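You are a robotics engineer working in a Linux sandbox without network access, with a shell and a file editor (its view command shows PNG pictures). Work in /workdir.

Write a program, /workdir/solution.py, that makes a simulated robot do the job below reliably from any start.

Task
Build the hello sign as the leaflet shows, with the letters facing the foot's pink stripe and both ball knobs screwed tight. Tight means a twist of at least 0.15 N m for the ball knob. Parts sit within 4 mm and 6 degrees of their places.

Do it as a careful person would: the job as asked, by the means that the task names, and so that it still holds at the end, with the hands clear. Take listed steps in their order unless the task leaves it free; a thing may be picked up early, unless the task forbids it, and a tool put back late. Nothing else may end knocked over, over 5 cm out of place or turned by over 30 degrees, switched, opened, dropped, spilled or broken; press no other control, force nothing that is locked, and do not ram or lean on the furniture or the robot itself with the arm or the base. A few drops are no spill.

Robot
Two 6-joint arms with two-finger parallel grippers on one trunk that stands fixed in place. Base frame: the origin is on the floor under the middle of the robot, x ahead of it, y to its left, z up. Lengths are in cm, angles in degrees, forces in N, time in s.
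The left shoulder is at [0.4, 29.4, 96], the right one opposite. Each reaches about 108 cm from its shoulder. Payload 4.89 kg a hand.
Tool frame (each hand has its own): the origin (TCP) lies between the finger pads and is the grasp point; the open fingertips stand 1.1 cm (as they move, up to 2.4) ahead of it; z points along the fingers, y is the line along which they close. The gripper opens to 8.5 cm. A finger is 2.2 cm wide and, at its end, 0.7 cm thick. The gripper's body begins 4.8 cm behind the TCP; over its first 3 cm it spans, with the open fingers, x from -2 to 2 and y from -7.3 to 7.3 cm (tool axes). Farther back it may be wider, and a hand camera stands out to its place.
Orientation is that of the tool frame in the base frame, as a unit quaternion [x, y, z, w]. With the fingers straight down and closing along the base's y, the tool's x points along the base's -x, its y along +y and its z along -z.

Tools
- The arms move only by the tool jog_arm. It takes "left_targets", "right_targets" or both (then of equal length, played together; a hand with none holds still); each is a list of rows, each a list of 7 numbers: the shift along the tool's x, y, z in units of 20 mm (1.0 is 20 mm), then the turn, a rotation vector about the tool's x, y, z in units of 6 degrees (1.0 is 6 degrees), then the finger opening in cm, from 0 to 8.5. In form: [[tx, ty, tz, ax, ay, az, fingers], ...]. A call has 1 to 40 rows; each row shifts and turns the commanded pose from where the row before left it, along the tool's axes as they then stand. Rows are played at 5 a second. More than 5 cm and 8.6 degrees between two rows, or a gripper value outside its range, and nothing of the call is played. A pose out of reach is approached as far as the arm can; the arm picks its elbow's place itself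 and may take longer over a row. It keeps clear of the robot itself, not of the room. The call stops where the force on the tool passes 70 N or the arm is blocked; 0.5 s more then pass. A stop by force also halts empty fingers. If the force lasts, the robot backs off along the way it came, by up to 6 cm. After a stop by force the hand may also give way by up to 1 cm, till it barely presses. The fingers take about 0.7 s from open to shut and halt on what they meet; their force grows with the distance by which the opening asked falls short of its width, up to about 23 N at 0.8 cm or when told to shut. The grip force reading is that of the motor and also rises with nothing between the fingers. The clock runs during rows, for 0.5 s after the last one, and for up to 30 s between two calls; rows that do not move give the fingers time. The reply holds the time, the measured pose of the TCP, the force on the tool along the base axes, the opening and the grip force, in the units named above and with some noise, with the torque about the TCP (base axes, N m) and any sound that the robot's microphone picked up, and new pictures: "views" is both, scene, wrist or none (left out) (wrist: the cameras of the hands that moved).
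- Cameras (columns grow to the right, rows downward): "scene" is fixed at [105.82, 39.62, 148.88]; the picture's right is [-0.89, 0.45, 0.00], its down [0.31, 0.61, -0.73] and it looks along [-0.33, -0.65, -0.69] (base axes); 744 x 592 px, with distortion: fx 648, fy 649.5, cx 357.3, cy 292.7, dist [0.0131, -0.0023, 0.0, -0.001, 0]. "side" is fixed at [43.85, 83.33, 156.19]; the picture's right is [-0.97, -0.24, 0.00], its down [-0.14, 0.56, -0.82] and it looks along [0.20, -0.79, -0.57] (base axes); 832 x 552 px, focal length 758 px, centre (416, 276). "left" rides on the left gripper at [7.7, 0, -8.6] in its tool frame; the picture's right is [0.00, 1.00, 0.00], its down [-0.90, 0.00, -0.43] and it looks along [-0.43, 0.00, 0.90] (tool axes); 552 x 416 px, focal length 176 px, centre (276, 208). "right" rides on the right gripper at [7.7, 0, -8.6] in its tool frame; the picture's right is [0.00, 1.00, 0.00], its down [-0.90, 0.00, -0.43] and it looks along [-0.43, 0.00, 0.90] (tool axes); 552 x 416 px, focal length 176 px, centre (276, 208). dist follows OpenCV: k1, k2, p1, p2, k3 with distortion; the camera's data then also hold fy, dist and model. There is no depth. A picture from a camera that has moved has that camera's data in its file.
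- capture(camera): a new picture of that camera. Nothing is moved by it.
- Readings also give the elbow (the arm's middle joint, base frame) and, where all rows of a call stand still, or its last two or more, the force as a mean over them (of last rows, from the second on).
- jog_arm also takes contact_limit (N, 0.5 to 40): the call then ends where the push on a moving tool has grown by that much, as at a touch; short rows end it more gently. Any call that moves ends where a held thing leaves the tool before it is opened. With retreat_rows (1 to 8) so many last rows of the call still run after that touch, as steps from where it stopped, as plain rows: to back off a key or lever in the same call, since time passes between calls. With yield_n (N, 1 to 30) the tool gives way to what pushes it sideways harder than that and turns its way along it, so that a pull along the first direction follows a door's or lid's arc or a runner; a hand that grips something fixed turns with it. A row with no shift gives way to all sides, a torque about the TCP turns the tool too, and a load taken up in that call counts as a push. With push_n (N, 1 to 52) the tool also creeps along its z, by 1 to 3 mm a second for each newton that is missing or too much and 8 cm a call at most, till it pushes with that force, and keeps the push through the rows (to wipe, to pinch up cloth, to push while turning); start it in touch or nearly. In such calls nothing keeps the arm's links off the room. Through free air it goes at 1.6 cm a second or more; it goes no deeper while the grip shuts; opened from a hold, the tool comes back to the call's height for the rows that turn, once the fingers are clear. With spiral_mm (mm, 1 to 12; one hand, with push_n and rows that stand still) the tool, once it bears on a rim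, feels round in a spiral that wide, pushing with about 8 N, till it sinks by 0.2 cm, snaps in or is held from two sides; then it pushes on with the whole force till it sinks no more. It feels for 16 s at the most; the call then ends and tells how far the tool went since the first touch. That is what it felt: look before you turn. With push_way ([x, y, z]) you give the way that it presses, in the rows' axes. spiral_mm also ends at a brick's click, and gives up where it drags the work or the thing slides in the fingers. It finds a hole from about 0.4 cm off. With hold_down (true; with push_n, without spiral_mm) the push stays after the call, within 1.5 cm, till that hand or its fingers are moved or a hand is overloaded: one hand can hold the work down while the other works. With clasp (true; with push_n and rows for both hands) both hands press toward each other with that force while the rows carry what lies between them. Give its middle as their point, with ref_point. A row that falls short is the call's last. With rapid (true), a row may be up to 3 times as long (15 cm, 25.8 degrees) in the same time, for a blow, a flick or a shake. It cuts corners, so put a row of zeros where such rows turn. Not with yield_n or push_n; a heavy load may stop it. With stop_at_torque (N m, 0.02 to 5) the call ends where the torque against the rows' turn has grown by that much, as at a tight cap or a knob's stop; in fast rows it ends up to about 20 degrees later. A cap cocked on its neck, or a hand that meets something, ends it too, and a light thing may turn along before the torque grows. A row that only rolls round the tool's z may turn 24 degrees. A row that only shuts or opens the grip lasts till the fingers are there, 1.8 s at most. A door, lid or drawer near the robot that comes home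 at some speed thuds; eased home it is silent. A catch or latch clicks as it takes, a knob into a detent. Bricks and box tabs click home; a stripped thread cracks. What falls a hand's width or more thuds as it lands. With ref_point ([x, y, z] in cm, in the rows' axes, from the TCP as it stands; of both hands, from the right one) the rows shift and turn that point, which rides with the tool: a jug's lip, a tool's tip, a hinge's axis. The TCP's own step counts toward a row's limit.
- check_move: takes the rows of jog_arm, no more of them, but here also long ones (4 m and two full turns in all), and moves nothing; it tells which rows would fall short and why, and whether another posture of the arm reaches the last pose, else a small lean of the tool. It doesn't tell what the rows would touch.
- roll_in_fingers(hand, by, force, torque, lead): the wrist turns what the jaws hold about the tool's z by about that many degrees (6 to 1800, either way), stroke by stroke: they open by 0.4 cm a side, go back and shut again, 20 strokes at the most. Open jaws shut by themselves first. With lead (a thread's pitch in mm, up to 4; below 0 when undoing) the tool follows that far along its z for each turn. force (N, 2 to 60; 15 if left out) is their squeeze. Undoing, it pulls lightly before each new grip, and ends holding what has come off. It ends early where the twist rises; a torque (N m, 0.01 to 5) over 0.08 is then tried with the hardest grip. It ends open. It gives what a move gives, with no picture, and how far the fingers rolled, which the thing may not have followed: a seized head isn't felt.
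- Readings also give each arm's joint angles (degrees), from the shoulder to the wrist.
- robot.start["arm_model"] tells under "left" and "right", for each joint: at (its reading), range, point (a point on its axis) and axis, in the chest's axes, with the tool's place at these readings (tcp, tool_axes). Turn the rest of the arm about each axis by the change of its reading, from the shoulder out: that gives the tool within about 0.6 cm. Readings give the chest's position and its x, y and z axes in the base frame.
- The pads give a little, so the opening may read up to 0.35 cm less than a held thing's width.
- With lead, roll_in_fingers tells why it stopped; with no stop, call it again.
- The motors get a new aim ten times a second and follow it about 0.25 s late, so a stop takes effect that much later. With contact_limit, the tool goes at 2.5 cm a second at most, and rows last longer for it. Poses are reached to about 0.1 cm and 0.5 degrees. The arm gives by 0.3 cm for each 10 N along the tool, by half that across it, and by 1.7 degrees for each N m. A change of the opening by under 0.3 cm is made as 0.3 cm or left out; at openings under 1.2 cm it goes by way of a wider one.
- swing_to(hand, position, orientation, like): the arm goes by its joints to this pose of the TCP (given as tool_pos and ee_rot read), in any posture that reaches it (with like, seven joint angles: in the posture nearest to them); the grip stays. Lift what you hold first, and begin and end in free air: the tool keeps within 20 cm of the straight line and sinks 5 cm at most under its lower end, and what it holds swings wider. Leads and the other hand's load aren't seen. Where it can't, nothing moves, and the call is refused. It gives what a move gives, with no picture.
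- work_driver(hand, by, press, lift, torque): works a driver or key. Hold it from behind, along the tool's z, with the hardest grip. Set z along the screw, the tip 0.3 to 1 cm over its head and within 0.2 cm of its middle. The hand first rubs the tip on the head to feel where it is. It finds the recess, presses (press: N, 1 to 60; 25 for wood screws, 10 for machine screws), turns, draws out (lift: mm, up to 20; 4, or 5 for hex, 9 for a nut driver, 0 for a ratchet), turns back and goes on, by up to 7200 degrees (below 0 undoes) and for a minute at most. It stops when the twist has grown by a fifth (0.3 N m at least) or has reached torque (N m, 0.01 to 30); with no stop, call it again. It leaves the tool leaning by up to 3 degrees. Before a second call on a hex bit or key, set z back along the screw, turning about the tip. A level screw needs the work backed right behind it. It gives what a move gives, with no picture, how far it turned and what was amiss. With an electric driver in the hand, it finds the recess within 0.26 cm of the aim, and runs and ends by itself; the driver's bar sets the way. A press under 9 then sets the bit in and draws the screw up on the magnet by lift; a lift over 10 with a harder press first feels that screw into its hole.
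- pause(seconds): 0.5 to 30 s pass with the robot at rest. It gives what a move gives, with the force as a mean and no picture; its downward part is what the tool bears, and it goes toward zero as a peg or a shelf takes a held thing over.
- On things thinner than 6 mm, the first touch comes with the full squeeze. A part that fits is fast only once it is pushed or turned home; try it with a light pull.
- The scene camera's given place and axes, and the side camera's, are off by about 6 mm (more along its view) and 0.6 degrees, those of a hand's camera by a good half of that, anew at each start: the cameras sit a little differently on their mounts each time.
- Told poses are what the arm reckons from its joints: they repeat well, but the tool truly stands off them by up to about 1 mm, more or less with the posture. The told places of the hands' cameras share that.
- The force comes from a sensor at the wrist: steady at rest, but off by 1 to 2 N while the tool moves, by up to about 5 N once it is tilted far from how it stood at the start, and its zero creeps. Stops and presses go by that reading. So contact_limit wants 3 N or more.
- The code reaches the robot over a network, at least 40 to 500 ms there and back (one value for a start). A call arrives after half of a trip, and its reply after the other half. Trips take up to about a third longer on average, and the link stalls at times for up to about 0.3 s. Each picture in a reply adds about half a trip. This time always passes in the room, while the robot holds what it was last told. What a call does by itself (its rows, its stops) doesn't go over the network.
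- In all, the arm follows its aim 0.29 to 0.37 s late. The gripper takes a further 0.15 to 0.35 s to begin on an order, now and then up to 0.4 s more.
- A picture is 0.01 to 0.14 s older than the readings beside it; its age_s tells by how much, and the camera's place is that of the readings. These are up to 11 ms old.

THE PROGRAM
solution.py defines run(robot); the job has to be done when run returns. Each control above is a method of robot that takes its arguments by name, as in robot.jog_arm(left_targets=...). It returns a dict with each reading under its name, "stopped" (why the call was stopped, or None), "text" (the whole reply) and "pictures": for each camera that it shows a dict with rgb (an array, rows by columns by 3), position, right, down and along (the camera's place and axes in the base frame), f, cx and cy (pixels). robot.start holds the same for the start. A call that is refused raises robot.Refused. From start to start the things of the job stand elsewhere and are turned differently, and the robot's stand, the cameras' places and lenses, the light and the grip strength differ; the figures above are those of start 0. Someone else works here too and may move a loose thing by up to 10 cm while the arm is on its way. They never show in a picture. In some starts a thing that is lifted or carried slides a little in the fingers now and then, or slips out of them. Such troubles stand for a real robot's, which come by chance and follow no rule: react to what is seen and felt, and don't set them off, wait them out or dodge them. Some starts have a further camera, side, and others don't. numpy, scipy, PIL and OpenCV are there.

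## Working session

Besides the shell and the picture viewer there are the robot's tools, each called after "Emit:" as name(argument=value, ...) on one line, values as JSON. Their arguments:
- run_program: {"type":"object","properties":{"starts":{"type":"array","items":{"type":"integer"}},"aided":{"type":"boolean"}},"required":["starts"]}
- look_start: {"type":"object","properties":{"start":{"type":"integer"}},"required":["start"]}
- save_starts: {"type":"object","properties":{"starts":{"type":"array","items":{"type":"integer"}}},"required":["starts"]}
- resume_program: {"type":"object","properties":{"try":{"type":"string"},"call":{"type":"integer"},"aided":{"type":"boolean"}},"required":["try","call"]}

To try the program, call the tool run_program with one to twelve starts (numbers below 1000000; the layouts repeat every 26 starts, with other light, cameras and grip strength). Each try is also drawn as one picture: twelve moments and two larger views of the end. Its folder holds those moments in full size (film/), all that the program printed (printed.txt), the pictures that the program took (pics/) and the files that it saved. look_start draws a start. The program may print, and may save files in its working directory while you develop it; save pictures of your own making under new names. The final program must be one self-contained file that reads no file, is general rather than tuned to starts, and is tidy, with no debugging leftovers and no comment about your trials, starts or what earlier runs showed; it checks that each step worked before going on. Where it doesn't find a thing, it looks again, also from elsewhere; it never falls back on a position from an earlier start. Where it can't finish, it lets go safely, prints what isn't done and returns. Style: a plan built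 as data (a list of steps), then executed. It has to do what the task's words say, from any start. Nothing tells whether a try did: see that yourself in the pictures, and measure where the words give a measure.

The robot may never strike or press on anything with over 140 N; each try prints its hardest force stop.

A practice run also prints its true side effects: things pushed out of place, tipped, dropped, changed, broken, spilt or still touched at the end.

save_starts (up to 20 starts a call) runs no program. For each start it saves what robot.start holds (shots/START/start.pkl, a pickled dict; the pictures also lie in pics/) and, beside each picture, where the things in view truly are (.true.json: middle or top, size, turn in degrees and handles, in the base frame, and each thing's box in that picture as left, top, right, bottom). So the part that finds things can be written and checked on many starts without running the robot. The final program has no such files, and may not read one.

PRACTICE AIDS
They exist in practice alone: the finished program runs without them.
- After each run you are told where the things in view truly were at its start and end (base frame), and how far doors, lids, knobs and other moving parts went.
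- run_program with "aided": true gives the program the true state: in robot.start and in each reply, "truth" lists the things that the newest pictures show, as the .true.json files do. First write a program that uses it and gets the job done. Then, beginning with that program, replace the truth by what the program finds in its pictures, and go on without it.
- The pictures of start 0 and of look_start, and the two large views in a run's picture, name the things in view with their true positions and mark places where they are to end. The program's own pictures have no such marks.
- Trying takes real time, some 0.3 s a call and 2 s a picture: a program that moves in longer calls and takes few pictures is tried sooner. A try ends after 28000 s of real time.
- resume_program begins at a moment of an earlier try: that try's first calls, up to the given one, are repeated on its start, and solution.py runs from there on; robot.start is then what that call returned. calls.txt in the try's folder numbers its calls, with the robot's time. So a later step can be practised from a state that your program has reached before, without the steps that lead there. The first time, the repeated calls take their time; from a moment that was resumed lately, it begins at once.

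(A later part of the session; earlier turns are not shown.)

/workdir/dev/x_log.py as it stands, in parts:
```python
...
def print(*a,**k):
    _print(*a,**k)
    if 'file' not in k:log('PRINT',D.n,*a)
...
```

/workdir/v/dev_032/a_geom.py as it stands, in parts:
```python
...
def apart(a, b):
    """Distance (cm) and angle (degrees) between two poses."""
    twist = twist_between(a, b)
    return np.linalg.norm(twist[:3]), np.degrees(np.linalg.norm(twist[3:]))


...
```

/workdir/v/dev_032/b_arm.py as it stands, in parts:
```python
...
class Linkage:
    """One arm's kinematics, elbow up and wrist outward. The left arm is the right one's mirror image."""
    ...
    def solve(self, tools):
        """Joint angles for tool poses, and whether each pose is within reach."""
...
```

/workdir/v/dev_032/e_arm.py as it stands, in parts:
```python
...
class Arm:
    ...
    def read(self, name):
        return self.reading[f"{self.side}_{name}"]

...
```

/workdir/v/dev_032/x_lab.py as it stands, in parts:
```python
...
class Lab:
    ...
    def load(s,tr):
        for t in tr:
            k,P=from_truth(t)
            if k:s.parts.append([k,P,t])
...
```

```bash
cd /workdir; cat dev/g_bench.py dev/h_eyes.py
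```

```text
# ---------------------------------------------------------------- the bench

ROOM = Boxes.spanning(                  # in the table's frame:
    (-150, 100, -20, -1.3, -74, 120),   # the wall at its end,
    (62, 90, -20, 200, 0, 120),         # what lies behind it,
    (6, 34, 85, 160, 0, 8),             # another kit
    (39, 62, 74, 120, 0, 28))           # and that kit's leaflet
WORK_MIDDLE = (20, 40)
UNSURVEYED = Boxes.spanning((-150, 100, -20, 7, -74, 120), (-2, 62, -20, 200, 0, 17), (36, 62, -20, 200, 0, 28))


class Bench:
    """What is known of the table and of the things on it."""

    def __init__(self, table):
        self.table, self.things = table, []
        self.unknown, self.idle_arm = UNSURVEYED, NOTHING

    def place(self, x, y, z=0.0):
        return carry(self.table.pose, [(x, y, z)])[0]

    def of(self, kind):
        return [thing for thing in self.things if thing.kind is kind]

    def loose(self):
        """The parts that are still to be built in."""
        return [thing for thing in self.things if thing.kind in PARTS and not thing.seated]

    def relocate(self, thing, frame):
        """Notes a thing's new pose. What is built into the foot goes along with it."""
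        for part in self.things if thing in self.of(FOOT) else ():
            if part.seated:
                part.pose = frame @ inverse(thing.pose) @ part.pose
        thing.pose = frame

    def blinds(self, *without):
        """All that stands on the table or round it."""
        return Boxes.joined([ROOM.at(self.table.pose), *(thing.boxes for thing in self.things if thing not in without)])

    def obstacles(self, *without):
        return Boxes.joined([self.table.boxes, self.unknown.at(self.table.pose), self.idle_arm, self.blinds(*without)])

    def stance(self, part):
        """Where a part is, and how far it has to rise to come free of what is round it."""
        rises, boxes = np.arange(1.0, 26, 0.5), part.boxes
        room = clearance(shift(z=rises)[:, None] @ boxes.frames, boxes.halves, self.blinds(part), 1)
        return Stance(part.pose, rises[(room > 0.4).argmax()])

    def stopovers(self, kind, others, base, count=8):
        """For each way in which a part can rest, stances on the roomiest places within easy reach of an arm's base."""
        places = grid(np.arange(6.0, 38, 2), np.arange(12.0, 80, 2)).reshape(-1, 3)
        beyond = np.linalg.norm(carry(self.table.pose, places) - base, axis=1) - 84
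        liking = -0.2 * np.maximum(22 - places[:, 1], 0) - 0.3 * np.maximum(12 - places[:, 0], 0) - 0.2 * np.maximum(beyond, 0)
        stances = []
        for rest in kind.rests:
            round_and_upright = len(kind.alike) > 2 and rest[2, 2] > 0.9
            for angle in range(0, 1 if round_and_upright else 360, 30):
                poses = pose(places) @ turn(Z, angle) @ rest
                on_table = carry(poses, kind.boxes.corners())[..., 0].min(1) > 4
                room = clearance((self.table.pose @ poses)[:, None] @ kind.boxes.frames, kind.boxes.halves, others, 6)
                worth = np.where(on_table & (room > 1.2), room + liking, -np.inf)
                for _ in range(3 * count if round_and_upright else count):
                    n = worth.argmax()
                    if np.isfinite(worth[n]):
                        stances.append(Stance(self.table.pose @ poses[n], cost=0.15 * (6 - worth[n])))
                        worth[np.linalg.norm(places - places[n], axis=1) < 7] = -np.inf
        return stances


class Mover:
    """Moves an arm, and what it holds, clear of what is on the bench."""

    def __init__(self, arm, bench):
        self.arm, self.bench, self.planner = arm, bench, Planner(arm.linkage)
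        self.part = self.hold = self.width = None   # what the fingers hold, its pose in the tool's frame, its width

    def go(self, joints):
        """Goes to a posture if there is a free way. A part is carried above the table only."""
        load = allowed = None
        if self.part:
            load, to_table = self.part.kind.boxes.at(self.hold), inverse(self.bench.table.pose)
            edge = min((to_table @ self.arm.linkage.tool([self.arm.joints, joints]))[:, 0, 3].min() - 1, 7)
            allowed = lambda tools: (to_table @ tools)[:, 0, 3] > edge
        way = self.planner.path(self.arm.joints, joints, self.arm.gap, self.bench.obstacles(self.part), load, allowed)
        if way is not None:
            self.arm.follow(way)
        return way is not None

    def travel(self, tool):
        joints, reached = self.arm.linkage.solve(tool)
        return reached and self.go(joints)

    def park(self):
        """Folds the arm back, as far from the middle of the work as the room lets it."""
        postures = np.array([(swing, -40, 120, 80, 90, self.arm.joints[5]) for swing in range(-30, 61, 10)], float)
        room = self.planner.slack(postures, self.arm.gap, self.bench.obstacles(), enough=5)
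        away = np.linalg.norm(self.arm.linkage.tool(postures)[:, :3, 3] - self.bench.place(*WORK_MIDDLE), axis=1)
        return any(self.go(postures[n]) for n in np.argsort(-10 * room - np.minimum(away, 70))[:3])

    def take(self, part, move, source):
        """Goes straight in with open fingers and shuts them on a part."""
        grasps = part.kind.grasps
        tool, width = source @ grasps.tools[move.grasp], grasps.widths[move.grasp]
        if self.arm.line(tool, contact_limit=8):
            raise Trouble(f"the fingers met something on the way to the {part.kind.name}")
        self.arm.settle(tool)
        self.part, self.hold, self.width, part.pose = part, inverse(tool) @ source, width, source
        self.arm.grip(0, **({"yield_n": 10} if move.wider else {}))
        if abs(self.arm.gap - width) > (0.7 if part.kind is KNOB and not move.last else 0.27):
            self.width = max(width, self.arm.gap)
            self.release()
            raise Trouble(f"the {part.kind.name} is not in the fingers as it should be")
        self.width = self.arm.gap

    @property
    def holding(self):
        return self.part is not None and self.arm.gap > self.width - max(0.3, 0.22 * self.width)

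    def check_hold(self):
        if not self.holding:
            raise Trouble(f"the {self.part.kind.name} has left the fingers")

    def tool_for(self, part_pose):
        return part_pose @ inverse(self.hold)

    def lift(self, height):
        self.arm.line(shift(z=height) @ self.arm.tool)

    def lower(self, part_pose, stride, limit):
        """Brings the held part straight to a pose, or till it touches. Tells by how much it stays above that pose."""
        goal = self.tool_for(part_pose)
        self.arm.line(goal, stride, contact_limit=limit)
        self.check_hold()
        return self.arm.tool[2, 3] - goal[2, 3]

    def set_down(self, part_pose):
        if self.lower(shift(z=-0.2) @ part_pose, 0.3, 3.5) > 1.0:
            raise Trouble(f"something is in the way under the {self.part.kind.name}")
        self.part.pose = part_pose
        self.release()

    def let_go(self):
        """Lowers what is held till it rests on something, and opens the fingers."""
        if self.holding:
            lowest = self.part.kind.boxes.at(self.arm.tool @ self.hold).corners()[:, 2].min()
            self.arm.line(shift(z=TABLE_TOP - 0.3 - lowest) @ self.arm.tool, 0.5, contact_limit=4)
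            self.release()

    def release(self):
        """Opens the fingers and draws them back."""
        self.arm.grip(min(self.width + PLAY, WIDEST))
        self.part = None
        self.arm.line(self.arm.tool @ shift(z=-RUN_IN))


# ---------------------------------------------------------------- looking

SURVEY = [(18, 42), (12, 22), (28, 22), (30, 44), (28, 64), (10, 64), (8, 42), (10, 12), (20, 36)]
NEAR, FAR = 16.0, 30.0      # distances of the hand's camera


def camera_for(name):
    return Camera((0.6, 0.6, 1.0, 0.6, 0.6, 0.6) if name == "scene" else (0.4, 0.4, 0.5, 0.4, 0.4, 0.4))


def first_views(robot, arms):
    boxes = Boxes.joined(arm.boxes for arm in arms)
    return [View(robot.start["pictures"][name], camera_for(name), boxes) for name in ("scene", "left", "right")]


class Eyes:
    """Keeps the bench up to date through the scene camera and the working hand's camera."""

    def __init__(self, mover):
        self.mover, self.arm, self.bench = mover, mover.arm, mover.bench
        self.cameras = {name: camera_for(name) for name in (self.arm.side, "scene")}
        self.views = []     # the views since anything was last moved
        self.random = np.random.default_rng(2)

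    def capture(self, name=None):
        name = name or self.arm.side
        picture = self.arm.robot.capture(camera=name)["pictures"][name]
        view = View(picture, self.cameras[name], Boxes.joined([self.arm.boxes, self.bench.idle_arm]))
        view.balance(carry(self.bench.table.pose, grid(np.arange(2.0, 38), np.arange(4.0, 82))), self.bench.blinds())
        self.views.append(view)
        return view

    def viewpoints(self, mark, distance, blinds, face, count=2000):
        """Postures that show a place; first those from a new side, and those that show a face or else its back."""
        draw, outward = self.random.uniform, unit((mark - self.arm.linkage.base) * (1, 1, 0))
        cameras = (turn(np.cross(outward, Z), draw(-10, 45, count)) @ turn(outward, draw(-25, 25, count))
                   @ turn(Z, draw(0, 360, count)) @ turn(X, 180) @ CAMERA_IN_TOOL)
        rays = unit(np.stack([draw(-0.6, 0.6, count), draw(-0.55, 0.05, count), np.ones(count)], 1))
        sights, ranges = -np.einsum("nij,nj->ni", cameras[:, :3, :3], rays), distance * draw(0.95, 1.6, count)
        cameras[:, :3, 3] = mark + ranges[:, None] * sights
        joints, reached = self.arm.linkage.solve(cameras @ inverse(CAMERA_IN_TOOL))
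        fine = reached & (sights[:, 2] > 0.45) & ~blinds.hide(mark, cameras[:, :3, 3])
        novelty = np.ones(count)
        for frame in (view.frame for view in self.views):
            if np.linalg.norm(frame[:3, 3] - mark) < 1.7 * distance:
                changes = np.hstack([sights - unit(frame[:3, 3] - mark), 0.3 * (cameras[:, :3, 0] - frame[:3, 0])])
                novelty = np.minimum(novelty, np.linalg.norm(changes, axis=1))
        worth = (novelty - 1.2 * ranges / distance - 1.5 * (sights[:, 2] - 0.72) ** 2 - 0.2 * self.mover.planner.strain(joints)
                 - np.linalg.norm((joints - self.arm.joints) * JOINT_SWEEP, axis=1) / 400
                 + np.maximum(1.6 * sights @ face, -1.2 * sights @ face))
        joints = joints[fine][np.argsort(-worth[fine])]
        return joints[self.mover.planner.slack(joints, self.arm.gap, self.bench.obstacles(), enough=2.5) > 2.4] \
            if len(joints) else joints

    def look(self, mark, distance, thing=None, face=(0, 0, 0)):
        """Takes a picture of a place from a new side."""
        for farther in (1, 1.6):
            blinds = self.bench.blinds(thing).grown(-0.3)
            blinds = blinds.only(blinds.distances(mark) > 0)
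            if any(self.mover.go(joints) for joints in self.viewpoints(mark, farther * distance, blinds, face)[:4]):
                break
        return self.capture()

    def look_at(self, thing, distance):
        return self.look(carry(thing.pose, [thing.kind.telltale])[0], distance, thing, thing.pose[:3, :3] @ thing.kind.face)

    def survey(self):
        """Looks over the whole table, finds every thing, and works out how far the cameras are off."""
        bench = self.bench
        bench.things, bench.unknown, self.views = [], UNSURVEYED, []
        for number, place in enumerate(SURVEY):
            self.look(bench.place(*place), FAR)
            if number % 4 == 0:
                self.capture("scene")
        bench.table.pose = to_table_end(bench.table.pose, np.arange(-14, 10, 0.5), self.views)
        bench.things.append(find_leaflet(self.views, bench.table.pose))
        for kind in (FOOT, *TULIPS, BLOCK, HOLDER, HEART, *TILES, TILE_L, POST, POST, RAIL, KNOB, KNOB):
            thing = Thing(kind)
            if kind is BLOCK:
                red, purple = (bench.of(tulip)[0].pose[:3, 3] for tulip in (RED_TULIP, PURPLE_TULIP))
                thing.pose = pose((red + purple) / 2 - 0.6 * Z) @ turn(Z, heading(red - purple))
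            self.search(thing)
            bench.things.append(thing)
            if kind is FOOT:
                self.calibrate((8, 6, 4, 3, 2, 2))
                self.search(thing)
        self.calibrate((3, 2, 2))
        bench.unknown = NOTHING

    def calibrate(self, reaches):
        fit([self.bench.table, *self.bench.things], self.views, self.bench.blinds, ON_TABLE, reaches,
            cameras=list(self.cameras.values()))

    def spot(self, thing):
        """Looks for a thing in the views at hand, and tells whether it is in them."""
        hints = [] if thing.pose is None else [thing.pose]
        found, lead = find(thing.kind, self.views, self.bench.table.pose, self.bench.blinds(thing), hints)
        if found:
            self.bench.relocate(thing, found.pose)
            thing.sure = lead > PLAIN
        return bool(found)

    def search(self, thing):
        """Looks at further places of the table till a thing is found."""
        for place in SURVEY:
            if len(self.views) > 1 and self.spot(thing):
                return
            self.look(self.bench.place(*place), FAR)
            self.capture("scene")
        raise Trouble(f"the {thing.kind.name} is nowhere to be seen")

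    def examine(self, thing):
        """Looks at a thing from near, and from further sides, till it is plain where and how it lies."""
        for _ in range(4):
            self.look_at(thing, NEAR)
            if len(self.views) < 2:
                self.capture("scene")
            believed = thing.middle
            self.search(thing)
            if thing.sure and np.linalg.norm(thing.middle - believed) < 4:
                break
        thing.sure = True

    def refit(self, thing, views, spread, axes=None, reaches=(6, 4, 2.5, 2)):
        """Corrects a thing's pose by a little. Tells whether the views bear it out, or None if they hardly show it."""
        blinds, moved = self.bench.blinds(thing), Thing(thing.kind, thing.pose)
        fit([moved], views, lambda _: blinds, spread, reaches, axes)
        expected, share = likeness(moved, views, blinds)
        if expected < 12:
            return None
        best, twin = ways(moved, views, blinds)[0]
        turned = differ(thing.kind, twin.pose, moved.pose) and best > merit(moved, views, blinds) + PLAIN
        if share > 0.3 or turned:
            self.bench.relocate(thing, twin.pose if turned else moved.pose)
        return bool(share > 0.3 and not turned)

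    def glance(self):
        """Takes a picture with each camera, and doubts every thing that they should show but do not."""
        views = [self.capture(), self.capture("scene")]
        for thing in self.bench.things:
            if thing.kind is not LEAFLET and thing is not self.mover.part and not thing.seated:
                expected, share = likeness(thing, views, self.bench.blinds(thing))
                if expected > 15 and share < 0.12:
                    thing.sure, self.views = False, list(views)
        return views

    def catch_up(self):
        """Examines every thing that is in doubt."""
        for thing in self.bench.things:
            if not thing.sure and thing.kind is not LEAFLET:
                self.examine(thing)

    def confirm(self, part, spread):
        """Tells whether a part is where it is believed to be, looking from further sides if need be."""
        self.views, believed = [], part.pose
        for distance in (NEAR, NEAR, FAR):
            part.pose = believed
            self.look_at(part, distance)
            if self.refit(part, self.views, spread):
                return True
        return False
```

```bash
cd /workdir; cat dev/i_build.py dev/x_log.py dev/x11.py
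```

```text
# ---------------------------------------------------------------- the plan

POST_TOP = 23.1     # above the table


@dataclass(eq=False)
class Step:
    """An action of the builder. To build a part in, it brings it from `depth` above to its `seat` in the foot's frame."""
    title: str
    action: str
    kind: Kind = None
    seat: np.ndarray = None
    depth: float = 0.0


def make_plan():
    """The leaflet's steps, with what has to be done before and after them. The foot's stripe is on its -y side."""
    ends = [("left", -1), ("right", 1)]
    tiles = zip((TILE_O, TILE_L, TILE_L, TILE_E, TILE_H), 5.9 + 3.8 * np.arange(5))
    holes = [(YELLOW_TULIP, -8, -2.1), (RED_TULIP, -8, 2.1), (PURPLE_TULIP, 8, 0)]
    return [
        Step("find the parts", "survey"),
        Step("have the foot within reach", "set_foot"),
        Step("lay out the parts that the sign would cut off", "lay_out"),
        *[Step(f"plug in the {name} post", "build_in", POST, shift(4 * end, 0, 0.6) @ turn(Z, 90 + 90 * end), 3.4)
          for name, end in ends],
        *[Step(f"slide in the {kind.name}", "build_in", kind, shift(z=z), POST_TOP + 1.9 - z) for kind, z in tiles],
        Step("put on the top rail", "build_in", RAIL, shift(z=23.7), 2.2),
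        *[Step(f"screw on the {name} knob", "build_in", KNOB, shift(4.35 * end, 0, 26.2), 1.0) for name, end in ends],
        Step("plug in the heart", "build_in", HEART, shift(z=23.2), 1.1),
        *[Step(f"plug in the {kind.name}", "build_in", kind, shift(x, y, 0.6), 3.4) for kind, x, y in holes],
        Step("draw the hand back", "withdraw")]


# ---------------------------------------------------------------- building

HOPS = [radius * turn(Z, angle)[:3, 0] for radius, angles in (
    (0, [0]), (0.2, [90, 270, 30, 210, 150, 330]), (0.4, range(0, 360, 30))) for angle in angles]
IN_HAND = (0.25, 0.04, 0.25, 0.4, 3.0, 0.4)     # how far a held part may be off, in the tool's axes
IN_SOCKET = (0.02, 0.02, 0.002, 0.7, 0.7, 1.0)
SLIGHTLY = (0.3, 0.3, 0.002, 0.02, 0.02, 4.0)
SEATED = (0.2, 0.2, 0.4, 1.0, 1.0, 2.0)
TIGHT = 0.22        # N m


class Builder:
    """Carries out a plan with one arm; the other one waits out of the way."""

    def __init__(self, robot, plan):
        arms = [Arm(robot, side) for side in ("left", "right")]
        self.bench = Bench(find_table(first_views(robot, arms)))
        middle = self.bench.place(*WORK_MIDDLE)
        self.arm, self.other_arm = sorted(arms, key=lambda arm: np.linalg.norm(arm.linkage.base - middle))
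        self.mover = Mover(self.arm, self.bench)
        self.planner, self.eyes = self.mover.planner, Eyes(self.mover)
        self.todo = list(plan)
        self.part_for = {}                      # by step
        self.handling = None                    # the part last reached for, its stance then, and the grasp
        self.mishaps = collections.Counter()    # by part and grasp
        self.doubts = collections.Counter()     # by part: how often it looked wrong in the fingers

    @property
    def foot(self):
        return self.bench.of(FOOT)[0]

    @property
    def steps(self):
        """The steps still to come in which a part is built in."""
        return [step for step in self.todo if step.kind]

    def step_of(self, part):
        return next(step for step in self.steps if self.part_for[step] is part)

    def goals(self, step, foot=None):
        """The stances in which a step's part may be let go. A tile slides down the rest of its grooves by itself."""
        foot = self.foot.pose if foot is None else foot
        return [Stance(foot @ shift(z=height) @ step.seat, step.depth - height + 1, 0.15 * height, self.foot,
                       2 if step.kind is KNOB else 65) for height in np.arange(0, max(step.depth - 3.8, 0.5))]

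    def future(self, step, foot=None):
        """The obstacles as they will be at a step, leaving out the parts that are loose now."""
        foot = self.foot.pose if foot is None else foot
        built = [s.kind.boxes.at(foot @ s.seat) for s in self.steps[:self.steps.index(step)]]
        return Boxes.joined([self.bench.obstacles(self.foot, *self.bench.loose()), FOOT.boxes.at(foot), *built])

    # ---- getting ready

    def survey(self, _):
        self.bench.idle_arm = self.arm.boxes
        Mover(self.other_arm, self.bench).park()
        self.bench.idle_arm = self.other_arm.boxes
        self.eyes.survey()
        self.eyes.catch_up()
        for kind in (POST, KNOB):   # of two like steps, the one farther from the arm comes first
            first = next(n for n, step in enumerate(self.todo) if step.kind is kind)
            self.todo[first:first + 2] = sorted(self.todo[first:first + 2], key=lambda step: -np.linalg.norm(
                (self.foot.pose @ step.seat)[:3, 3] - self.arm.linkage.base))
        self.share_out()

    def share_out(self):
        """Gives each step its part; of two like parts, the one that is easier to have for it."""
        for kind in PARTS:
            steps, parts = [step for step in self.steps if step.kind is kind], self.bench.of(kind)
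            if len(parts) > 1:
                parts = min(itertools.permutations(parts), key=lambda order: sum(map(self.effort, order, steps)))
            self.part_for.update(zip(steps, parts))

    def effort(self, part, step):
        """The cost of building a part in from where it is, as the sign will be at a step."""
        return min((move.cost for move in self.moves(part, self.goals(step), self.future(step))), default=1000)

    def within_reach(self, step, foot):
        prices = self.planner.prices(step.kind, self.goals(step, foot), self.future(step, foot).grown(0.1))[0]
        return np.isfinite(prices).any()

    def set_foot(self, _):
        """Leaves the foot where it is if the hand gets at all its seats there, else moves it as little as will do."""
        foot = self.foot
        hardest = sorted(self.steps, key=lambda step: self.within_reach(step, foot.pose))
        if self.within_reach(hardest[0], foot.pose):
            return
        changes = [(x, y, angle) for x in range(-4, 5) for y in range(-4, 5) for angle in (0, -10, 10, -20, 20)
                   if 0 < np.hypot(x, y) <= 4]
        poses = np.array([shift(x, y) @ foot.pose @ turn(Z, angle) for x, y, angle in changes])
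        rooms = [clearance(poses[:, None] @ FOOT.boxes.frames, FOOT.boxes.halves, self.bench.blinds(foot, *without), 1) > 0.5
                 for without in ([], self.bench.loose())]
        costs = np.linalg.norm(np.array(changes) * (1, 1, 0.1), axis=1) + 3 * ~rooms[0]
        for frame in poses[rooms[1]][np.argsort(costs[rooms[1]])]:
            outward = 0.7 * unit((frame[:3, 3] - self.arm.linkage.base) * (1, 1, 0))
            if all(self.within_reach(step, pose(outward) @ frame) for step in hardest):
                return self.move_foot(frame)

    def move_foot(self, frame):
        there = FOOT.boxes.at(frame)
        for part in self.bench.loose():
            if clearance(there.frames[None], there.halves, part.boxes, 1)[0] < 0.5:
                self.put_aside(part, [self.foot])
        self.put(self.foot, self.bring(self.foot, lambda: [Stance(frame)]))
        self.eyes.examine(self.foot)
        self.share_out()

    def lay_out(self, _):
        for step in self.steps:
            if self.effort(self.part_for[step], step) >= 1000:
                with contextlib.suppress(Blocked):
                    self.put_aside(self.part_for[step])

    # ---- moving parts

    def stopovers(self, part, keep_off=()):
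        """Where a part can be left for a while: on the table, a post in a socket, a tulip in the block."""
        others = Boxes.joined([self.bench.blinds(part), *(thing.boxes.grown(5) for thing in keep_off)])
        block, holes = self.bench.of(BLOCK)[0], []
        if part.kind is POST:
            holes = [Stance(self.foot.pose @ step.seat @ half, 4.4, 1.0, self.foot)
                     for step in self.steps if step.kind is POST for half in HALF_TURN]
        if part.kind in TULIPS:
            holes = [Stance(block.pose @ shift(x, 0, 0.6), 3.6, 1.0, block) for x in BLOCK_HOLES]
        vacant = [hole for hole in holes if others.distances(hole.pose[:3, 3] + 10 * Z).min() > 1]
        return self.bench.stopovers(part.kind, others, self.arm.linkage.base) + vacant

    def moves(self, part, goals, now, then=None, keep_off=()):
        moves = self.planner.moves(part.kind, self.bench.stance(part), goals, lambda: self.stopovers(part, keep_off), now, then)
        return sorted(moves, key=lambda move: move.cost + 2 * self.mishaps[part, move.grasp])

    def put_aside(self, part, keep_off=()):
        """Sets a part down on a free place, from which it can be taken when its step comes."""
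        step = self.step_of(part)
        later = [self.part_for[s] for s in self.steps[self.steps.index(step) + 1:]]
        then = Boxes.joined([self.future(step), *(thing.boxes for thing in later if thing not in keep_off)])
        self.put(part, self.pick_up(part, lambda: self.goals(step), then, keep_off))

    def bring(self, part, goals):
        """Brings a part above one of its goals, setting it down and taking it anew where one grasp will not do."""
        for _ in range(5):
            move = self.pick_up(part, goals)
            if move.last:
                return move
            self.put(part, move)
        raise Trouble(f"the {part.kind.name} does not come to lie so that it can be built in")

    def pick_up(self, part, goals, then=None, keep_off=()):
        """Takes a part and carries it above the place where it is to go next."""
        for _ in range(8):
            self.eyes.catch_up()
            moves = self.moves(part, goals(), self.bench.obstacles(part), then, keep_off)
            if not moves:
                self.clear_way(part, goals(), then, keep_off)
                continue
            move = next((move for move in moves[:8] if self.reach_for(part, move)), None)
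            if move is None:
                raise Blocked(f"there is no free way to the {part.kind.name}")
            planned, believed = inverse(part.pose) @ move.source, part.pose
            if self.check_bench(part) and apart(part.pose, believed)[0] < 0.7:
                self.carry(part, move, part.pose @ planned)
                return move
        raise Trouble(f"the {part.kind.name} cannot be taken")

    def reach_for(self, part, move):
        grasps = part.kind.grasps
        self.arm.grip(min(grasps.widths[move.grasp] + PLAY + move.wider, WIDEST))
        return self.mover.travel(move.source @ grasps.tools[move.grasp] @ shift(z=-RUN_IN))

    def check_bench(self, part):
        """A last look before a grasp corrects the part's pose. Tells whether things are still where they were."""
        views = self.eyes.glance()
        if self.eyes.refit(part, views, SLIGHTLY) is False:
            part.sure, self.eyes.views = False, views
        return all(thing.sure or thing.kind is LEAFLET for thing in self.bench.things)

    def carry(self, part, move, source):
        stance = self.bench.stance(part)
        self.eyes.views, self.handling = [], (part, stance, move.grasp)
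        self.mover.take(part, move, source)
        self.mover.lift(stance.rise)
        if not self.mover.travel(self.mover.tool_for(shift(z=move.stance.rise) @ move.target)):
            raise Trouble(f"there is no free way for the {part.kind.name}")

    def clear_way(self, part, goals, then, keep_off):
        """Puts aside one of the fewest neighbours that keep the hand from a part."""
        others = [thing for thing in self.bench.loose() if thing is not part and thing not in keep_off]
        near = sorted(others, key=lambda thing: thing.boxes.distances(part.boxes.frames[:, :3, 3]).min())[:5]
        for blockers in itertools.chain(*(itertools.combinations(near, count) for count in (1, 2, 3, 5))):
            if self.moves(part, goals, self.bench.obstacles(part, *blockers), then, keep_off):
                with contextlib.suppress(Blocked):
                    return self.put_aside(blockers[0], [*keep_off, part])
        raise Blocked(f"the hand cannot get at the {part.kind.name}")

    def put(self, part, move):
        """Lets the held part down, onto the table or into its host, and lets go of it."""
        host, depth = move.stance.host, move.stance.rise - 1
        if host is None:
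            self.mover.set_down(move.target)
            part.sure = part.kind is not KNOB and part.kind not in TULIPS   # these roll
        else:
            target = inverse(host.pose) @ move.target
            self.enter(part, host, shift(z=depth) @ target, min(0.55 * depth, 0.8))
            if part.kind is KNOB:
                self.screw()
            elif self.mover.lower(shift(z=-0.1) @ host.pose @ target, 0.5, 6) > 0.4:
                raise Trouble(f"the {part.kind.name} does not go home")
            part.pose = host.pose @ target
            self.mover.release()
        self.handling = None

    # ---- building parts in

    def build_in(self, step):
        """Brings a step's part into its seat, unless it has dropped into that, and sees that it sits there."""
        part = self.part_for[step]
        if not self.sits(part, step):
            self.put(part, self.bring(part, lambda: self.goals(step)))
            if not self.sits(part, step):
                raise Trouble(f"the {part.kind.name} is not seen in its place")
        part.seated = part.sure = True

    def sits(self, part, step):
        """Whether a part that was let go in its seat, or right above that, is seen in it."""
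        seat = self.foot.pose @ step.seat
        if np.linalg.norm((seat - part.pose)[:2, 3]) > 1 or differ(part.kind, part.pose, seat):
            return False
        part.pose = min(seat @ part.kind.alike, key=lambda like: apart(like, part.pose)[1])
        part.sure = self.eyes.confirm(part, SEATED) and apart(part.pose, seat)[0] < 0.6
        return part.sure

    def post_tops(self):
        """The foot's frame, shifted and turned as the tops of the posts have it."""
        tops = np.array([(inverse(self.foot.pose) @ post.pose @ (0, 0, 22.5, 1))[:2] for post in self.bench.of(POST)])
        left, right = tops[tops[:, 0].argsort()]
        return self.foot.pose @ shift(*tops.mean(0)) @ turn(Z, heading(right - left))

    def sight(self, part, host, on_posts):
        """Sees how the part sits in the fingers, and how that stands which is to take it."""
        views = [self.eyes.capture(), self.eyes.capture("scene")]
        self.eyes.views, tool = [], self.arm.tool
        part.pose = tool @ self.mover.hold
        held_right = self.eyes.refit(part, views, IN_HAND, tool, (10, 6, 4, 2.5, 2))
        self.mover.hold = inverse(tool) @ part.pose
        if held_right is False and self.doubts[part] < 2:
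            self.doubts[part] += 1
            raise Trouble(f"the {part.kind.name} does not sit in the fingers as it should")
        if self.eyes.refit(host, views, SLIGHTLY) is False:
            host.sure = False
            raise Trouble(f"the {host.kind.name} is not where it was")
        for post in self.bench.of(POST) if on_posts else ():
            self.eyes.refit(post, views, IN_SOCKET, post.pose @ shift(z=1.7))

    def enter(self, part, host, mouth, probe):
        """Brings the part `probe` deep into the mouth of its seat: by sight, and where that is not enough by feel."""
        on_posts = mouth[2, 3] > POST_TOP
        for hops in (HOPS[:3], HOPS):
            self.sight(part, host, on_posts)
            frame = self.post_tops() if on_posts else host.pose
            for hop in hops:
                aim = frame @ pose(hop) @ mouth
                self.arm.settle(self.mover.tool_for(shift(z=0.4) @ aim))
                short = self.mover.lower(shift(z=-probe) @ aim, 0.15, 3)
                if short < 0.55 * probe:
                    self.mover.hold = self.mover.hold @ inverse(aim) @ host.pose @ mouth
                    return
                self.mover.lift(probe - short + 0.5)
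        raise Trouble(f"the {part.kind.name} does not find its way in")

    def screw(self):
        """Turns the knob that has caught its stud till it is tight."""
        for _ in range(6):
            stopped = self.arm.call("roll_in_fingers", hand=self.arm.side, by=720, force=15, lead=1.0, torque=TIGHT)
            if "torque asked for" in stopped:
                return
        self.mover.release()
        raise Trouble("the knob does not come tight")

    def withdraw(self, _=None):
        self.mover.park()

    # ---- when things go wrong

    def do(self, step, attempts=6):
        """Does a step; after trouble it frees the hand and tries again."""
        for attempt in range(1, attempts + 1):
            try:
                self.free_hand()
                return getattr(self, step.action)(step)
            except Trouble as trouble:
                print(f"Trouble while trying to {step.title}: {trouble}.")
                if attempt == attempts:
                    raise

    def free_hand(self):
        """Draws back from a part that was being handled; if that is still held, sets it down on a free place."""
        if self.handling is None:
            return
        (part, origin, grasp), mover = self.handling, self.mover
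        self.mishaps[part, grasp] += 1
        self.eyes.views, part.sure = [], False
        if mover.part:
            part.pose = self.arm.tool @ mover.hold
        if not mover.holding:
            mover.part = self.handling = None
            self.arm.grip(max(self.arm.opening, self.arm.gap + PLAY / 2))
            self.arm.line(self.arm.tool @ shift(z=-RUN_IN), contact_limit=15)
            return
        mover.lift(self.bench.stance(part).rise)
        obstacles, here = self.bench.obstacles(part), part.pose[:2, 3]
        held = Grasps(inverse(mover.hold)[None], part.kind.grasps.widths[[grasp]], np.zeros(1))
        stances = [stance for stance in self.stopovers(part)
                   if stance.host is None or np.linalg.norm(stance.pose[:2, 3] - here) > 1.5]
        moves = []
        if stances:
            costs, poses, _ = self.planner.prices(part.kind, stances, obstacles, grasps=held)
            moves = [Move(cost + 5 * bool(stance.host), grasp, None, 0, stance, target, False)
                     for cost, stance, target in zip(costs[:, 0], stances, poses[:, 0]) if np.isfinite(cost)]
        for move in [*sorted(moves, key=lambda move: move.cost)[:4], Move(0, grasp, None, 0, origin, origin.pose, False)]:
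            if mover.travel(mover.tool_for(shift(z=move.stance.rise) @ move.target)):
                self.put(part, move)
                part.sure = False
                return
        raise Trouble(f"there is no place for the {part.kind.name}")

    def give_up(self):
        """Sets down what is held and draws the hand back."""
        for action in (self.free_hand, self.mover.let_go, self.withdraw):
            with contextlib.suppress(Trouble):
                action()


def run(robot):
    builder = Builder(robot, make_plan())
    try:
        while builder.todo:
            builder.do(builder.todo[0])
            builder.todo.pop(0)
    except Trouble:
        builder.give_up()
        print("Not done:", "; ".join(step.title for step in builder.todo))


# ---------------------------------------------------------------- dev only
import pickle, time, traceback, types
np.set_printoptions(precision=2,suppress=True,linewidth=200)
NAMES={'foot':'sign foot','post':'grooved post','rail':'top rail','knob':'ball knob','heart':'heart topper','tulip block':'tulip block','tile holder':'tile holder'}
D=types.SimpleNamespace(truth=[],n=0,b=None,f=open('log.txt','w'),caps=open('caps.pkl','wb'),t=0)
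def log(*a):print(*a,file=D.f,flush=True)
def who(k=3,n=5):return '<'.join(f.name for f in traceback.extract_stack()[-k:-k-n:-1] if not f.name.startswith(('<','w_')))
def terr(th):
    k=th.kind;n=NAMES.get(k.name,'letter tile' if 'letter' in k.name else 'wooden tulip' if 'tulip' in k.name else None)
    c=[t for t in D.truth if t['name']==n]
    if not c or th.pose is None:return ''
    cs=k.boxes.corners();mid=carry(th.pose,[(cs.min(0)+cs.max(0))/2 if k is not KNOB else (0,0,-.275)])[0]
    t=min(c,key=lambda t:np.linalg.norm(t['centre']-mid));tilt=np.degrees(np.arccos(np.clip(th.pose[2,2],-1,1)))
    return f"err {mid-t['centre']} yaw {(heading(th.pose[:3,0])-t['yaw']+180)%360-180:.0f} tilt {tilt:.0f}/{t['tilt']}"
class Logged:
    def __init__(s,robot):s._r=robot;s.start=robot.start;s.Refused=robot.Refused
    def __getattr__(s,name):
        def w_call(**kw):
            r=getattr(s._r,name)(**kw);D.n+=1;D.t=r.get('t',D.t)
            h='left' if 'left_targets' in kw else 'right' if 'right_targets' in kw else D.b.arm.side
            if name=='capture':
                if 'truth' in r:D.truth=list({(t['name'],tuple(t['centre'])):t for t in (D.truth if D.last=='capture' else [])+r['truth']}.values())
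                D.pic=r['pictures'][kw['camera']];log(' ',D.n,'capture',kw['camera'],who(3,4))
            else:log(' ',D.n,name,who(5),len(kw.get(h+'_targets',[])),{k:v for k,v in kw.items() if 'targets' not in k and k!='views'} or '',D.t,r.get(h+'_tool_pos'),r.get(h+'_contact_force'),r.get(h+'_finger_gap'),r.get('stopped') or '',*[l for l in r['text'].split('\n') if 'sound' in l or (name=='roll_in_fingers' and 'roll' in l)])
            D.last=name;D.text=r['text']
            return r
        return w_call
def wrap(cls,name):
    def deco(f):
        old=getattr(cls,name);setattr(cls,name,lambda *a,**k:f(old,*a,**k))
    return deco
@wrap(Builder,'__init__')
def w_init(old,b,*a):D.b=b;D.last='';old(b,*a)
@wrap(Eyes,'capture')
def w_cap(old,e,name=None):
    v=old(e,name);m=e.mover
    pickle.dump(dict(n=D.n,cam=name or e.arm.side,pic=D.pic,boxes=(v.robot_boxes.frames,v.robot_boxes.halves),error=v.camera.error,hue=v.table_hue,table=e.bench.table.pose,
        things=[(t.kind.name,t.pose,t.seated) for t in e.bench.things],truth=D.truth,tool=e.arm.tool,gap=e.arm.gap,joints=e.arm.joints,held=m.part and (e.bench.things.index(m.part),m.hold),who=who(3,4)),D.caps);D.caps.flush()
    return v
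_find=find
def find(kind,views,table,blinds,*a,**k):
    t,lead=_find(kind,views,table,blinds,*a,**k)
    log('FIND',D.n,kind.name,len(views),'lead %.0f'%lead,*(['like %.0f %.2f'%likeness(t,views,blinds),t.middle,terr(t)] if t else ['NONE']))
    return t,lead
@wrap(Eyes,'refit')
def w_refit(old,e,t,views,spread,*a):
    p=t.pose;before=terr(t);r=old(e,t,views,spread,*a)
    log('REFIT',D.n,who(3,2),t.kind.name,r,'like %.0f %.2f'%likeness(t,views,e.bench.blinds(t)),'moved %.2f %.1f'%apart(p,t.pose),'|',before,'->',terr(t));return r
@wrap(Eyes,'glance')
def w_glance(old,e):
    r=old(e);u=[t.kind.name for t in e.bench.things if not t.sure and t.kind is not LEAFLET]
    if u:log('DOUBT',D.n,u)
    return r
@wrap(Eyes,'survey')
def w_survey(old,e):
    old(e);log('TABLE',e.bench.table.pose[:3,3],heading(e.bench.table.pose[:3,0]),[c.error*[1,1,1,57,57,57] for c in e.cameras.values()])
@wrap(Builder,'carry')
def w_carry(old,b,part,m,src):
    g=part.kind.grasps;sl=lambda P:round(np.degrees(np.arccos(min(1,-(P@g.tools[m.grasp])[2,2]))))
    log('CARRY',D.n,part.kind.name,'last' if m.last else 'host' if m.stance.host else 'table','cost %.1f'%m.cost,'g',m.grasp,g.widths[m.grasp],'slants',sl(m.source),sl(m.target),'wider',m.wider,'to',m.target[:3,3]);old(b,part,m,src)
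@wrap(Builder,'do')
def w_do(old,b,step):
    log('STEP',D.n,step.title,'t',D.t,'cpu %.0f'%time.process_time());old(b,step)
    log('DONE',D.n,*[l for l in D.text.split('\n') if 'hardest' in l])
    pickle.dump(dict(table=b.bench.table.pose,things=[(t.kind.name,t.pose,t.sure,t.seated) for t in b.bench.things],errors={k:c.error for k,c in b.eyes.cameras.items()},idle=(b.bench.idle_arm.frames,b.bench.idle_arm.halves),
        todo=[(s.title,b.bench.things.index(b.part_for[s]) if s in b.part_for else None) for s in b.todo[1:]],side=b.arm.side),open(f'state{D.n}.pkl','wb'))
_print=print
def print(*a,**k):
    _print(*a,**k)
    if 'file' not in k:log('PRINT',D.n,*a)
_run=run
def run(robot):
    pickle.dump(dict(robot.start),open('start.pkl','wb'))
    _run(Logged(robot));log('END',D.n,D.t,'cpu %.0f'%time.process_time())
import pickle
def run(robot):
    a=Arm(robot,'right');cmd=[a.tool];L=[];rng=np.random.default_rng(0)
    def go(poses,tag,**o):
        steps=[twist_between(p,q) for p,q in zip([cmd[0],*poses],poses)]
        rows=[[*map(float,s[:3]/2),*map(float,np.degrees(s[3:])/6),8.5] for s in steps]
        a.call('jog_arm',right_targets=rows,views='none',**o);L.append((tag,cmd[0],poses[-1],a.tool,a.joints));cmd[0]=poses[-1]
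    G=aimed((70,-25,108),(0.2,0,-1),Y)
    go(between(cmd[0],G,20),'far')
    for k in range(14):
        go(between(cmd[0],pose(rng.normal(0,[.2,.2,.2]))@G,1),'small')
    for k in range(8):
        T=pose(rng.normal(0,[.2,.2,0]))@G
        go([shift(z=.6)@cmd[0],shift(z=.6)@T],'up');go(between(cmd[0],T,6),'down',contact_limit=3)
    for k in range(8):
        T=pose(rng.normal(0,[3,3,3]))@G@turn(rng.normal(size=3),8)
        go(between(cmd[0],T,5),'mid');go([T]*3,'stay')
    for k in range(8):
        T=pose(rng.normal(0,[.2,.2,0]))@G
        go(between(cmd[0],T,4),'pre') if k==0 else 0
        go([pose(r*turn(Z,144*j)[:3,0])@T for j,r in enumerate((.25,.18,.12,.07,.03,0))],'dither')
    pickle.dump((L,dict(robot.start,pictures=None)),open('L.pkl','wb'))
```

```bash
cd /workdir; cat > t40.py <<'E'
import pickle,numpy as np
exec(open('dev/a_geom.py').read());exec(open('dev/b_arm.py').read())
np.set_printoptions(precision=3,suppress=True,linewidth=200)
L,st=pickle.load(open('runs/034_start3/L.pkl','rb'))
lk=Linkage('right',st)
for tag,a,b,m,j in L:
    dq=lk.solve(b)[0]-lk.solve(a)[0]
    eq=lk.solve(m)[0]-lk.solve(b)[0]
    print(f'{tag:7}',(b-a)[:3,3],'err',(m-b)[:3,3],'%.2f'%apart(m,b)[1],'dq',dq.round(2),'eq',eq.round(2))
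E
python3 t40.py
```

```text
far     [37.22 20.51 -2.57] err [-0.02  0.15  0.05] 0.21 dq [ 40.49  52.96 -35.66  28.45   0.49  40.42] eq [ 0.09  0.08 -0.24 -0.33 -0.11  0.11]
small   [ 0.025 -0.026  0.128] err [0.045 0.196 0.022] 0.13 dq [-0.03 -0.01 -0.18 -0.19 -0.01 -0.03] eq [ 0.14  0.14 -0.23 -0.15 -0.09  0.15]
small   [-0.004 -0.081 -0.056] err [-0.001  0.117  0.078] 0.13 dq [-0.08 -0.02  0.11  0.09 -0.01 -0.08] eq [ 0.06  0.03 -0.18 -0.2  -0.1   0.07]
small   [ 0.24   0.297 -0.213] err [-0.011  0.161  0.071] 0.13 dq [ 0.27  0.48 -0.31  0.16  0.05  0.26] eq [ 0.11  0.04 -0.18 -0.19 -0.1   0.12]
small   [-0.514 -0.314  0.149] err [-0.037  0.165  0.102] 0.13 dq [-0.27 -0.83  0.86  0.04 -0.05 -0.26] eq [ 0.11 -0.   -0.17 -0.23 -0.1   0.12]
small   [-0.212  0.081 -0.257] err [0.055 0.144 0.079] 0.13 dq [ 0.09 -0.18  0.62  0.44  0.02  0.09] eq [ 0.09  0.11 -0.29 -0.23 -0.1   0.1 ]
small   [ 0.319 -0.065  0.186] err [-0.004  0.099  0.083] 0.13 dq [-0.08  0.35 -0.73 -0.38 -0.02 -0.08] eq [ 0.05  0.02 -0.17 -0.2  -0.11  0.06]
small   [0.229 0.317 0.038] err [0.018 0.151 0.056] 0.13 dq [ 0.29  0.41 -0.59 -0.19  0.06  0.28] eq [ 0.1   0.08 -0.2  -0.18 -0.1   0.11]
small   [ 0.191 -0.342  0.096] err [-0.013  0.083  0.07 ] 0.13 dq [-0.33  0.1  -0.27 -0.17 -0.07 -0.33] eq [ 0.03  0.01 -0.13 -0.18 -0.11  0.04]
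small   [-0.093  0.152 -0.219] err [0.009 0.131 0.079] 0.13 dq [ 0.15 -0.01  0.34  0.33  0.03  0.15] eq [ 0.08  0.05 -0.2  -0.21 -0.1   0.09]
small   [-0.365 -0.11   0.193] err [0.004 0.082 0.086] 0.13 dq [-0.08 -0.57  0.46 -0.11 -0.02 -0.08] eq [ 0.03  0.02 -0.18 -0.21 -0.11  0.04]
small   [-0.018  0.05  -0.076] err [-0.008  0.132  0.132] 0.13 dq [0.05 0.01 0.09 0.11 0.01 0.05] eq [ 0.08  0.02 -0.24 -0.28 -0.1   0.09]
small   [0.31  0.085 0.103] err [0.002 0.067 0.029] 0.13 dq [ 0.06  0.41 -0.69 -0.28  0.01  0.06] eq [ 0.02  0.03 -0.1  -0.13 -0.11  0.03]
small   [-0.239 -0.069  0.086] err [0.021 0.156 0.033] 0.13 dq [-0.05 -0.36  0.34 -0.02 -0.01 -0.05] eq [ 0.1   0.09 -0.18 -0.15 -0.1   0.11]
small   [ 0.429 -0.226  0.146] err [0.041 0.092 0.107] 0.13 dq [-0.24  0.45 -0.8  -0.35 -0.05 -0.23] eq [ 0.04  0.07 -0.28 -0.26 -0.11  0.05]
up      [-0.03   0.408  0.297] err [-0.009  0.144  0.07 ] 0.13 dq [ 0.39  0.05 -0.5  -0.46  0.08  0.38] eq [ 0.09  0.04 -0.17 -0.19 -0.1   0.1 ]
down    [ 0.   0.  -0.6] err [-0.009  0.124  0.1  ] 0.13 dq [-0.    0.14  0.71  0.85  0.   -0.  ] eq [ 0.07  0.02 -0.19 -0.23 -0.1   0.08]
up      [-0.332  0.135  0.6  ] err [0.043 0.108 0.12 ] 0.13 dq [ 0.15 -0.52 -0.2  -0.73  0.03  0.15] eq [ 0.05  0.08 -0.3  -0.28 -0.11  0.06]
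down    [ 0.   0.  -0.6] err [0.033 0.108 0.09 ] 0.13 dq [0.   0.14 0.71 0.85 0.   0.  ] eq [ 0.05  0.07 -0.25 -0.23 -0.11  0.06]
up      [ 0.423 -0.029  0.6  ] err [0.01  0.117 0.09 ] 0.13 dq [-0.05  0.41 -1.42 -1.02 -0.01 -0.05] eq [ 0.06  0.05 -0.22 -0.22 -0.11  0.07]
down    [ 0.   0.  -0.6] err [0.03  0.137 0.09 ] 0.13 dq [0.   0.14 0.71 0.85 0.   0.  ] eq [ 0.08  0.08 -0.26 -0.23 -0.1   0.09]
up      [-0.602 -0.264  0.6  ] err [-0.008  0.101  0.07 ] 0.13 dq [-0.21 -1.03  0.46 -0.57 -0.04 -0.21] eq [ 0.05  0.02 -0.15 -0.18 -0.11  0.06]
down    [ 0.   0.  -0.6] err [0.032 0.121 0.03 ] 0.13 dq [0.   0.14 0.71 0.85 0.   0.  ] eq [ 0.07  0.09 -0.18 -0.15 -0.1   0.08]
up      [-0.016  0.08   0.6  ] err [0.018 0.131 0.07 ] 0.13 dq [ 0.08 -0.13 -0.72 -0.85  0.02  0.08] eq [ 0.08  0.07 -0.21 -0.2  -0.1   0.09]
down    [ 0.   0.  -0.6] err [0.028 0.121 0.03 ] 0.13 dq [0.   0.14 0.71 0.85 0.   0.  ] eq [ 0.07  0.08 -0.17 -0.14 -0.1   0.08]
up      [ 0.397 -0.316  0.6  ] err [0.001 0.117 0.06 ] 0.13 dq [-0.32  0.26 -1.23 -0.97 -0.06 -0.32] eq [ 0.06  0.04 -0.16 -0.18 -0.1   0.07]
down    [ 0.   0.  -0.6] err [-0.009  0.117  0.02 ] 0.13 dq [0.   0.14 0.71 0.85 0.   0.  ] eq [ 0.06  0.04 -0.1  -0.12 -0.1   0.07]
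up      [-0.226  0.003  0.6  ] err [ 0.007  0.114 -0.02 ] 0.13 dq [ 0.01 -0.44 -0.32 -0.76  0.    0.01] eq [ 0.06  0.07 -0.08 -0.06 -0.11  0.07]
down    [ 0.   0.  -0.6] err [0.017 0.134 0.04 ] 0.13 dq [0.   0.14 0.71 0.85 0.   0.  ] eq [ 0.08  0.07 -0.17 -0.16 -0.1   0.09]
up      [-0.012  0.3    0.6  ] err [ 0.059  0.154 -0.01 ] 0.13 dq [ 0.29 -0.04 -0.83 -0.88  0.06  0.28] eq [ 0.1   0.15 -0.2  -0.1  -0.1   0.11]
down    [ 0.   0.  -0.6] err [0.019 0.184 0.   ] 0.13 dq [0.   0.14 0.71 0.85 0.   0.  ] eq [ 0.13  0.1  -0.16 -0.11 -0.09  0.14]
mid     [4.85  3.895 1.9  ] err [ 0.01   0.119 -0.   ] 0.19 dq [  0.33   6.54 -11.28  -4.26  -7.56   2.72] eq [ 0.16  0.07 -0.09  0.01  0.2   0.26]
stay    [-0.  0.  0.] err [-0.     0.109  0.01 ] 0.24 dq [ 0. -0.  0.  0.  0.  0.] eq [ 0.16 -0.01  0.04  0.19  0.21  0.26]
mid     [-1.739 -5.815  3.566] err [ 0.028  0.114 -0.046] 0.32 dq [-4.56 -6.17  4.18  0.75  0.77 -2.41] eq [ 0.01  0.08 -0.05 -0.03 -0.24 -0.19]
stay    [ 0. -0. -0.] err [ 0.038  0.144 -0.046] 0.32 dq [-0.  0.  0.  0.  0. -0.] eq [ 0.04  0.1  -0.08 -0.04 -0.24 -0.16]
mid     [-2.865  7.861 -4.9  ] err [0.073 0.123 0.034] 0.39 dq [ 8.31  0.81  5.69  5.78  3.92 -2.93] eq [0.16 0.02 0.04 0.38 0.17 0.35]
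stay    [ 0.  0. -0.] err [0.063 0.103 0.034] 0.29 dq [ 0.  0. -0.  0.  0.  0.] eq [ 0.09  0.03 -0.01  0.23  0.03  0.3 ]
mid     [-3.98  -4.116  1.178] err [0.033 0.099 0.027] 0.22 dq [ 0.1  -5.83  5.56 -1.04  8.68 12.58] eq [ 0.02  0.01 -0.03  0.08 -0.18 -0.07]
stay    [-0. -0.  0.] err [0.053 0.119 0.007] 0.14 dq [ 0. -0.  0.  0.  0.  0.] eq [ 0.07  0.13 -0.19 -0.11 -0.08 -0.02]
mid     [ 2.971  2.832 -3.042] err [0.072 0.127 0.078] 0.06 dq [ -1.61   5.72  -3.88  -0.73 -10.05  -1.06] eq [ 0.11  0.12 -0.27 -0.13  0.02  0.05]
stay    [0. 0. 0.] err [0.062 0.117 0.078] 0.06 dq [ 0.  0.  0.  0. -0.  0.] eq [ 0.1   0.1  -0.25 -0.13  0.02  0.04]
mid     [ 1.345 -6.48  -2.725] err [ 0.057  0.067 -0.006] 0.11 dq [-6.88  0.38  3.3   2.44 -2.93 -8.82] eq [ 0.08  0.09 -0.1   0.03  0.05  0.19]
stay    [0. 0. 0.] err [0.047 0.107 0.004] 0.11 dq [ 0. -0.  0.  0.  0. -0.] eq [ 0.12  0.08 -0.11  0.02  0.06  0.22]
mid     [-0.976 -1.467  6.643] err [ 0.053  0.113 -0.039] 0.25 dq [-1.51 -6.06 -0.01 -0.45 -0.45 -2.44] eq [ 0.04  0.12 -0.09 -0.03 -0.18 -0.12]
stay    [0. 0. 0.] err [ 0.053  0.123 -0.019] 0.29 dq [ 0.  0.  0.  0.  0. -0.] eq [ 0.05  0.16 -0.23 -0.23 -0.18 -0.12]
mid     [-6.258  4.382 -4.364] err [ 0.05   0.071 -0.005] 0.18 dq [ 9.21 -3.18  9.5   4.57 12.27 12.26] eq [ 0.04  0.04  0.02  0.18 -0.05 -0.08]
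stay    [0. 0. 0.] err [ 0.05   0.061 -0.015] 0.28 dq [ 0.  0. -0.  0.  0. -0.] eq [ 0.02  0.04  0.03  0.19 -0.07 -0.22]
pre     [ 6.889 -1.311  1.745] err [ 0.031  0.092 -0.04 ] 0.17 dq [ -3.6    8.01 -13.37  -7.13  -4.7  -10.11] eq [ 0.03  0.09 -0.08 -0.04 -0.12 -0.07]
dither  [0. 0. 0.] err [ 0.031  0.122 -0.02 ] 0.13 dq [ 0.  0. -0.  0.  0.  0.] eq [ 0.11  0.07 -0.04  0.08  0.01 -0.01]
dither  [0.006 0.32  0.   ] err [ 0.025  0.111 -0.01 ] 0.13 dq [ 0.3   0.13 -0.17 -0.04  0.06  0.3 ] eq [ 0.1   0.05 -0.03  0.07  0.01 -0.02]
dither  [0.012 0.    0.   ] err [ 0.022  0.151 -0.02 ] 0.13 dq [-0.    0.02 -0.02 -0.01 -0.   -0.  ] eq [ 0.14  0.07 -0.04  0.08  0.02  0.02]
dither  [-0.443 -0.196  0.   ] err [-0.005  0.147  0.02 ] 0.13 dq [-0.16 -0.65  0.86  0.2  -0.03 -0.16] eq [ 0.14  0.02 -0.03  0.04  0.02  0.02]
dither  [0.001 0.079 0.   ] err [-0.035  0.128  0.02 ] 0.13 dq [ 0.08  0.03 -0.04 -0.01  0.01  0.07] eq [ 0.12 -0.03  0.03  0.05  0.02  0.  ]
dither  [ 0.079 -0.26   0.   ] err [0.016 0.139 0.02 ] 0.13 dq [-0.25  0.01 -0.01  0.   -0.05 -0.25] eq [ 0.13  0.04 -0.06  0.03  0.02  0.01]
dither  [0.278 0.473 0.   ] err [ 0.018  0.166 -0.01 ] 0.13 dq [ 0.43  0.54 -0.71 -0.17  0.08  0.43] eq [ 0.15  0.06 -0.05  0.07  0.02  0.03]
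dither  [0.137 0.016 0.   ] err [-0.038  0.2    0.   ] 0.13 dq [ 0.01  0.19 -0.24 -0.06  0.    0.01] eq [0.19 0.   0.02 0.07 0.03 0.07]
```

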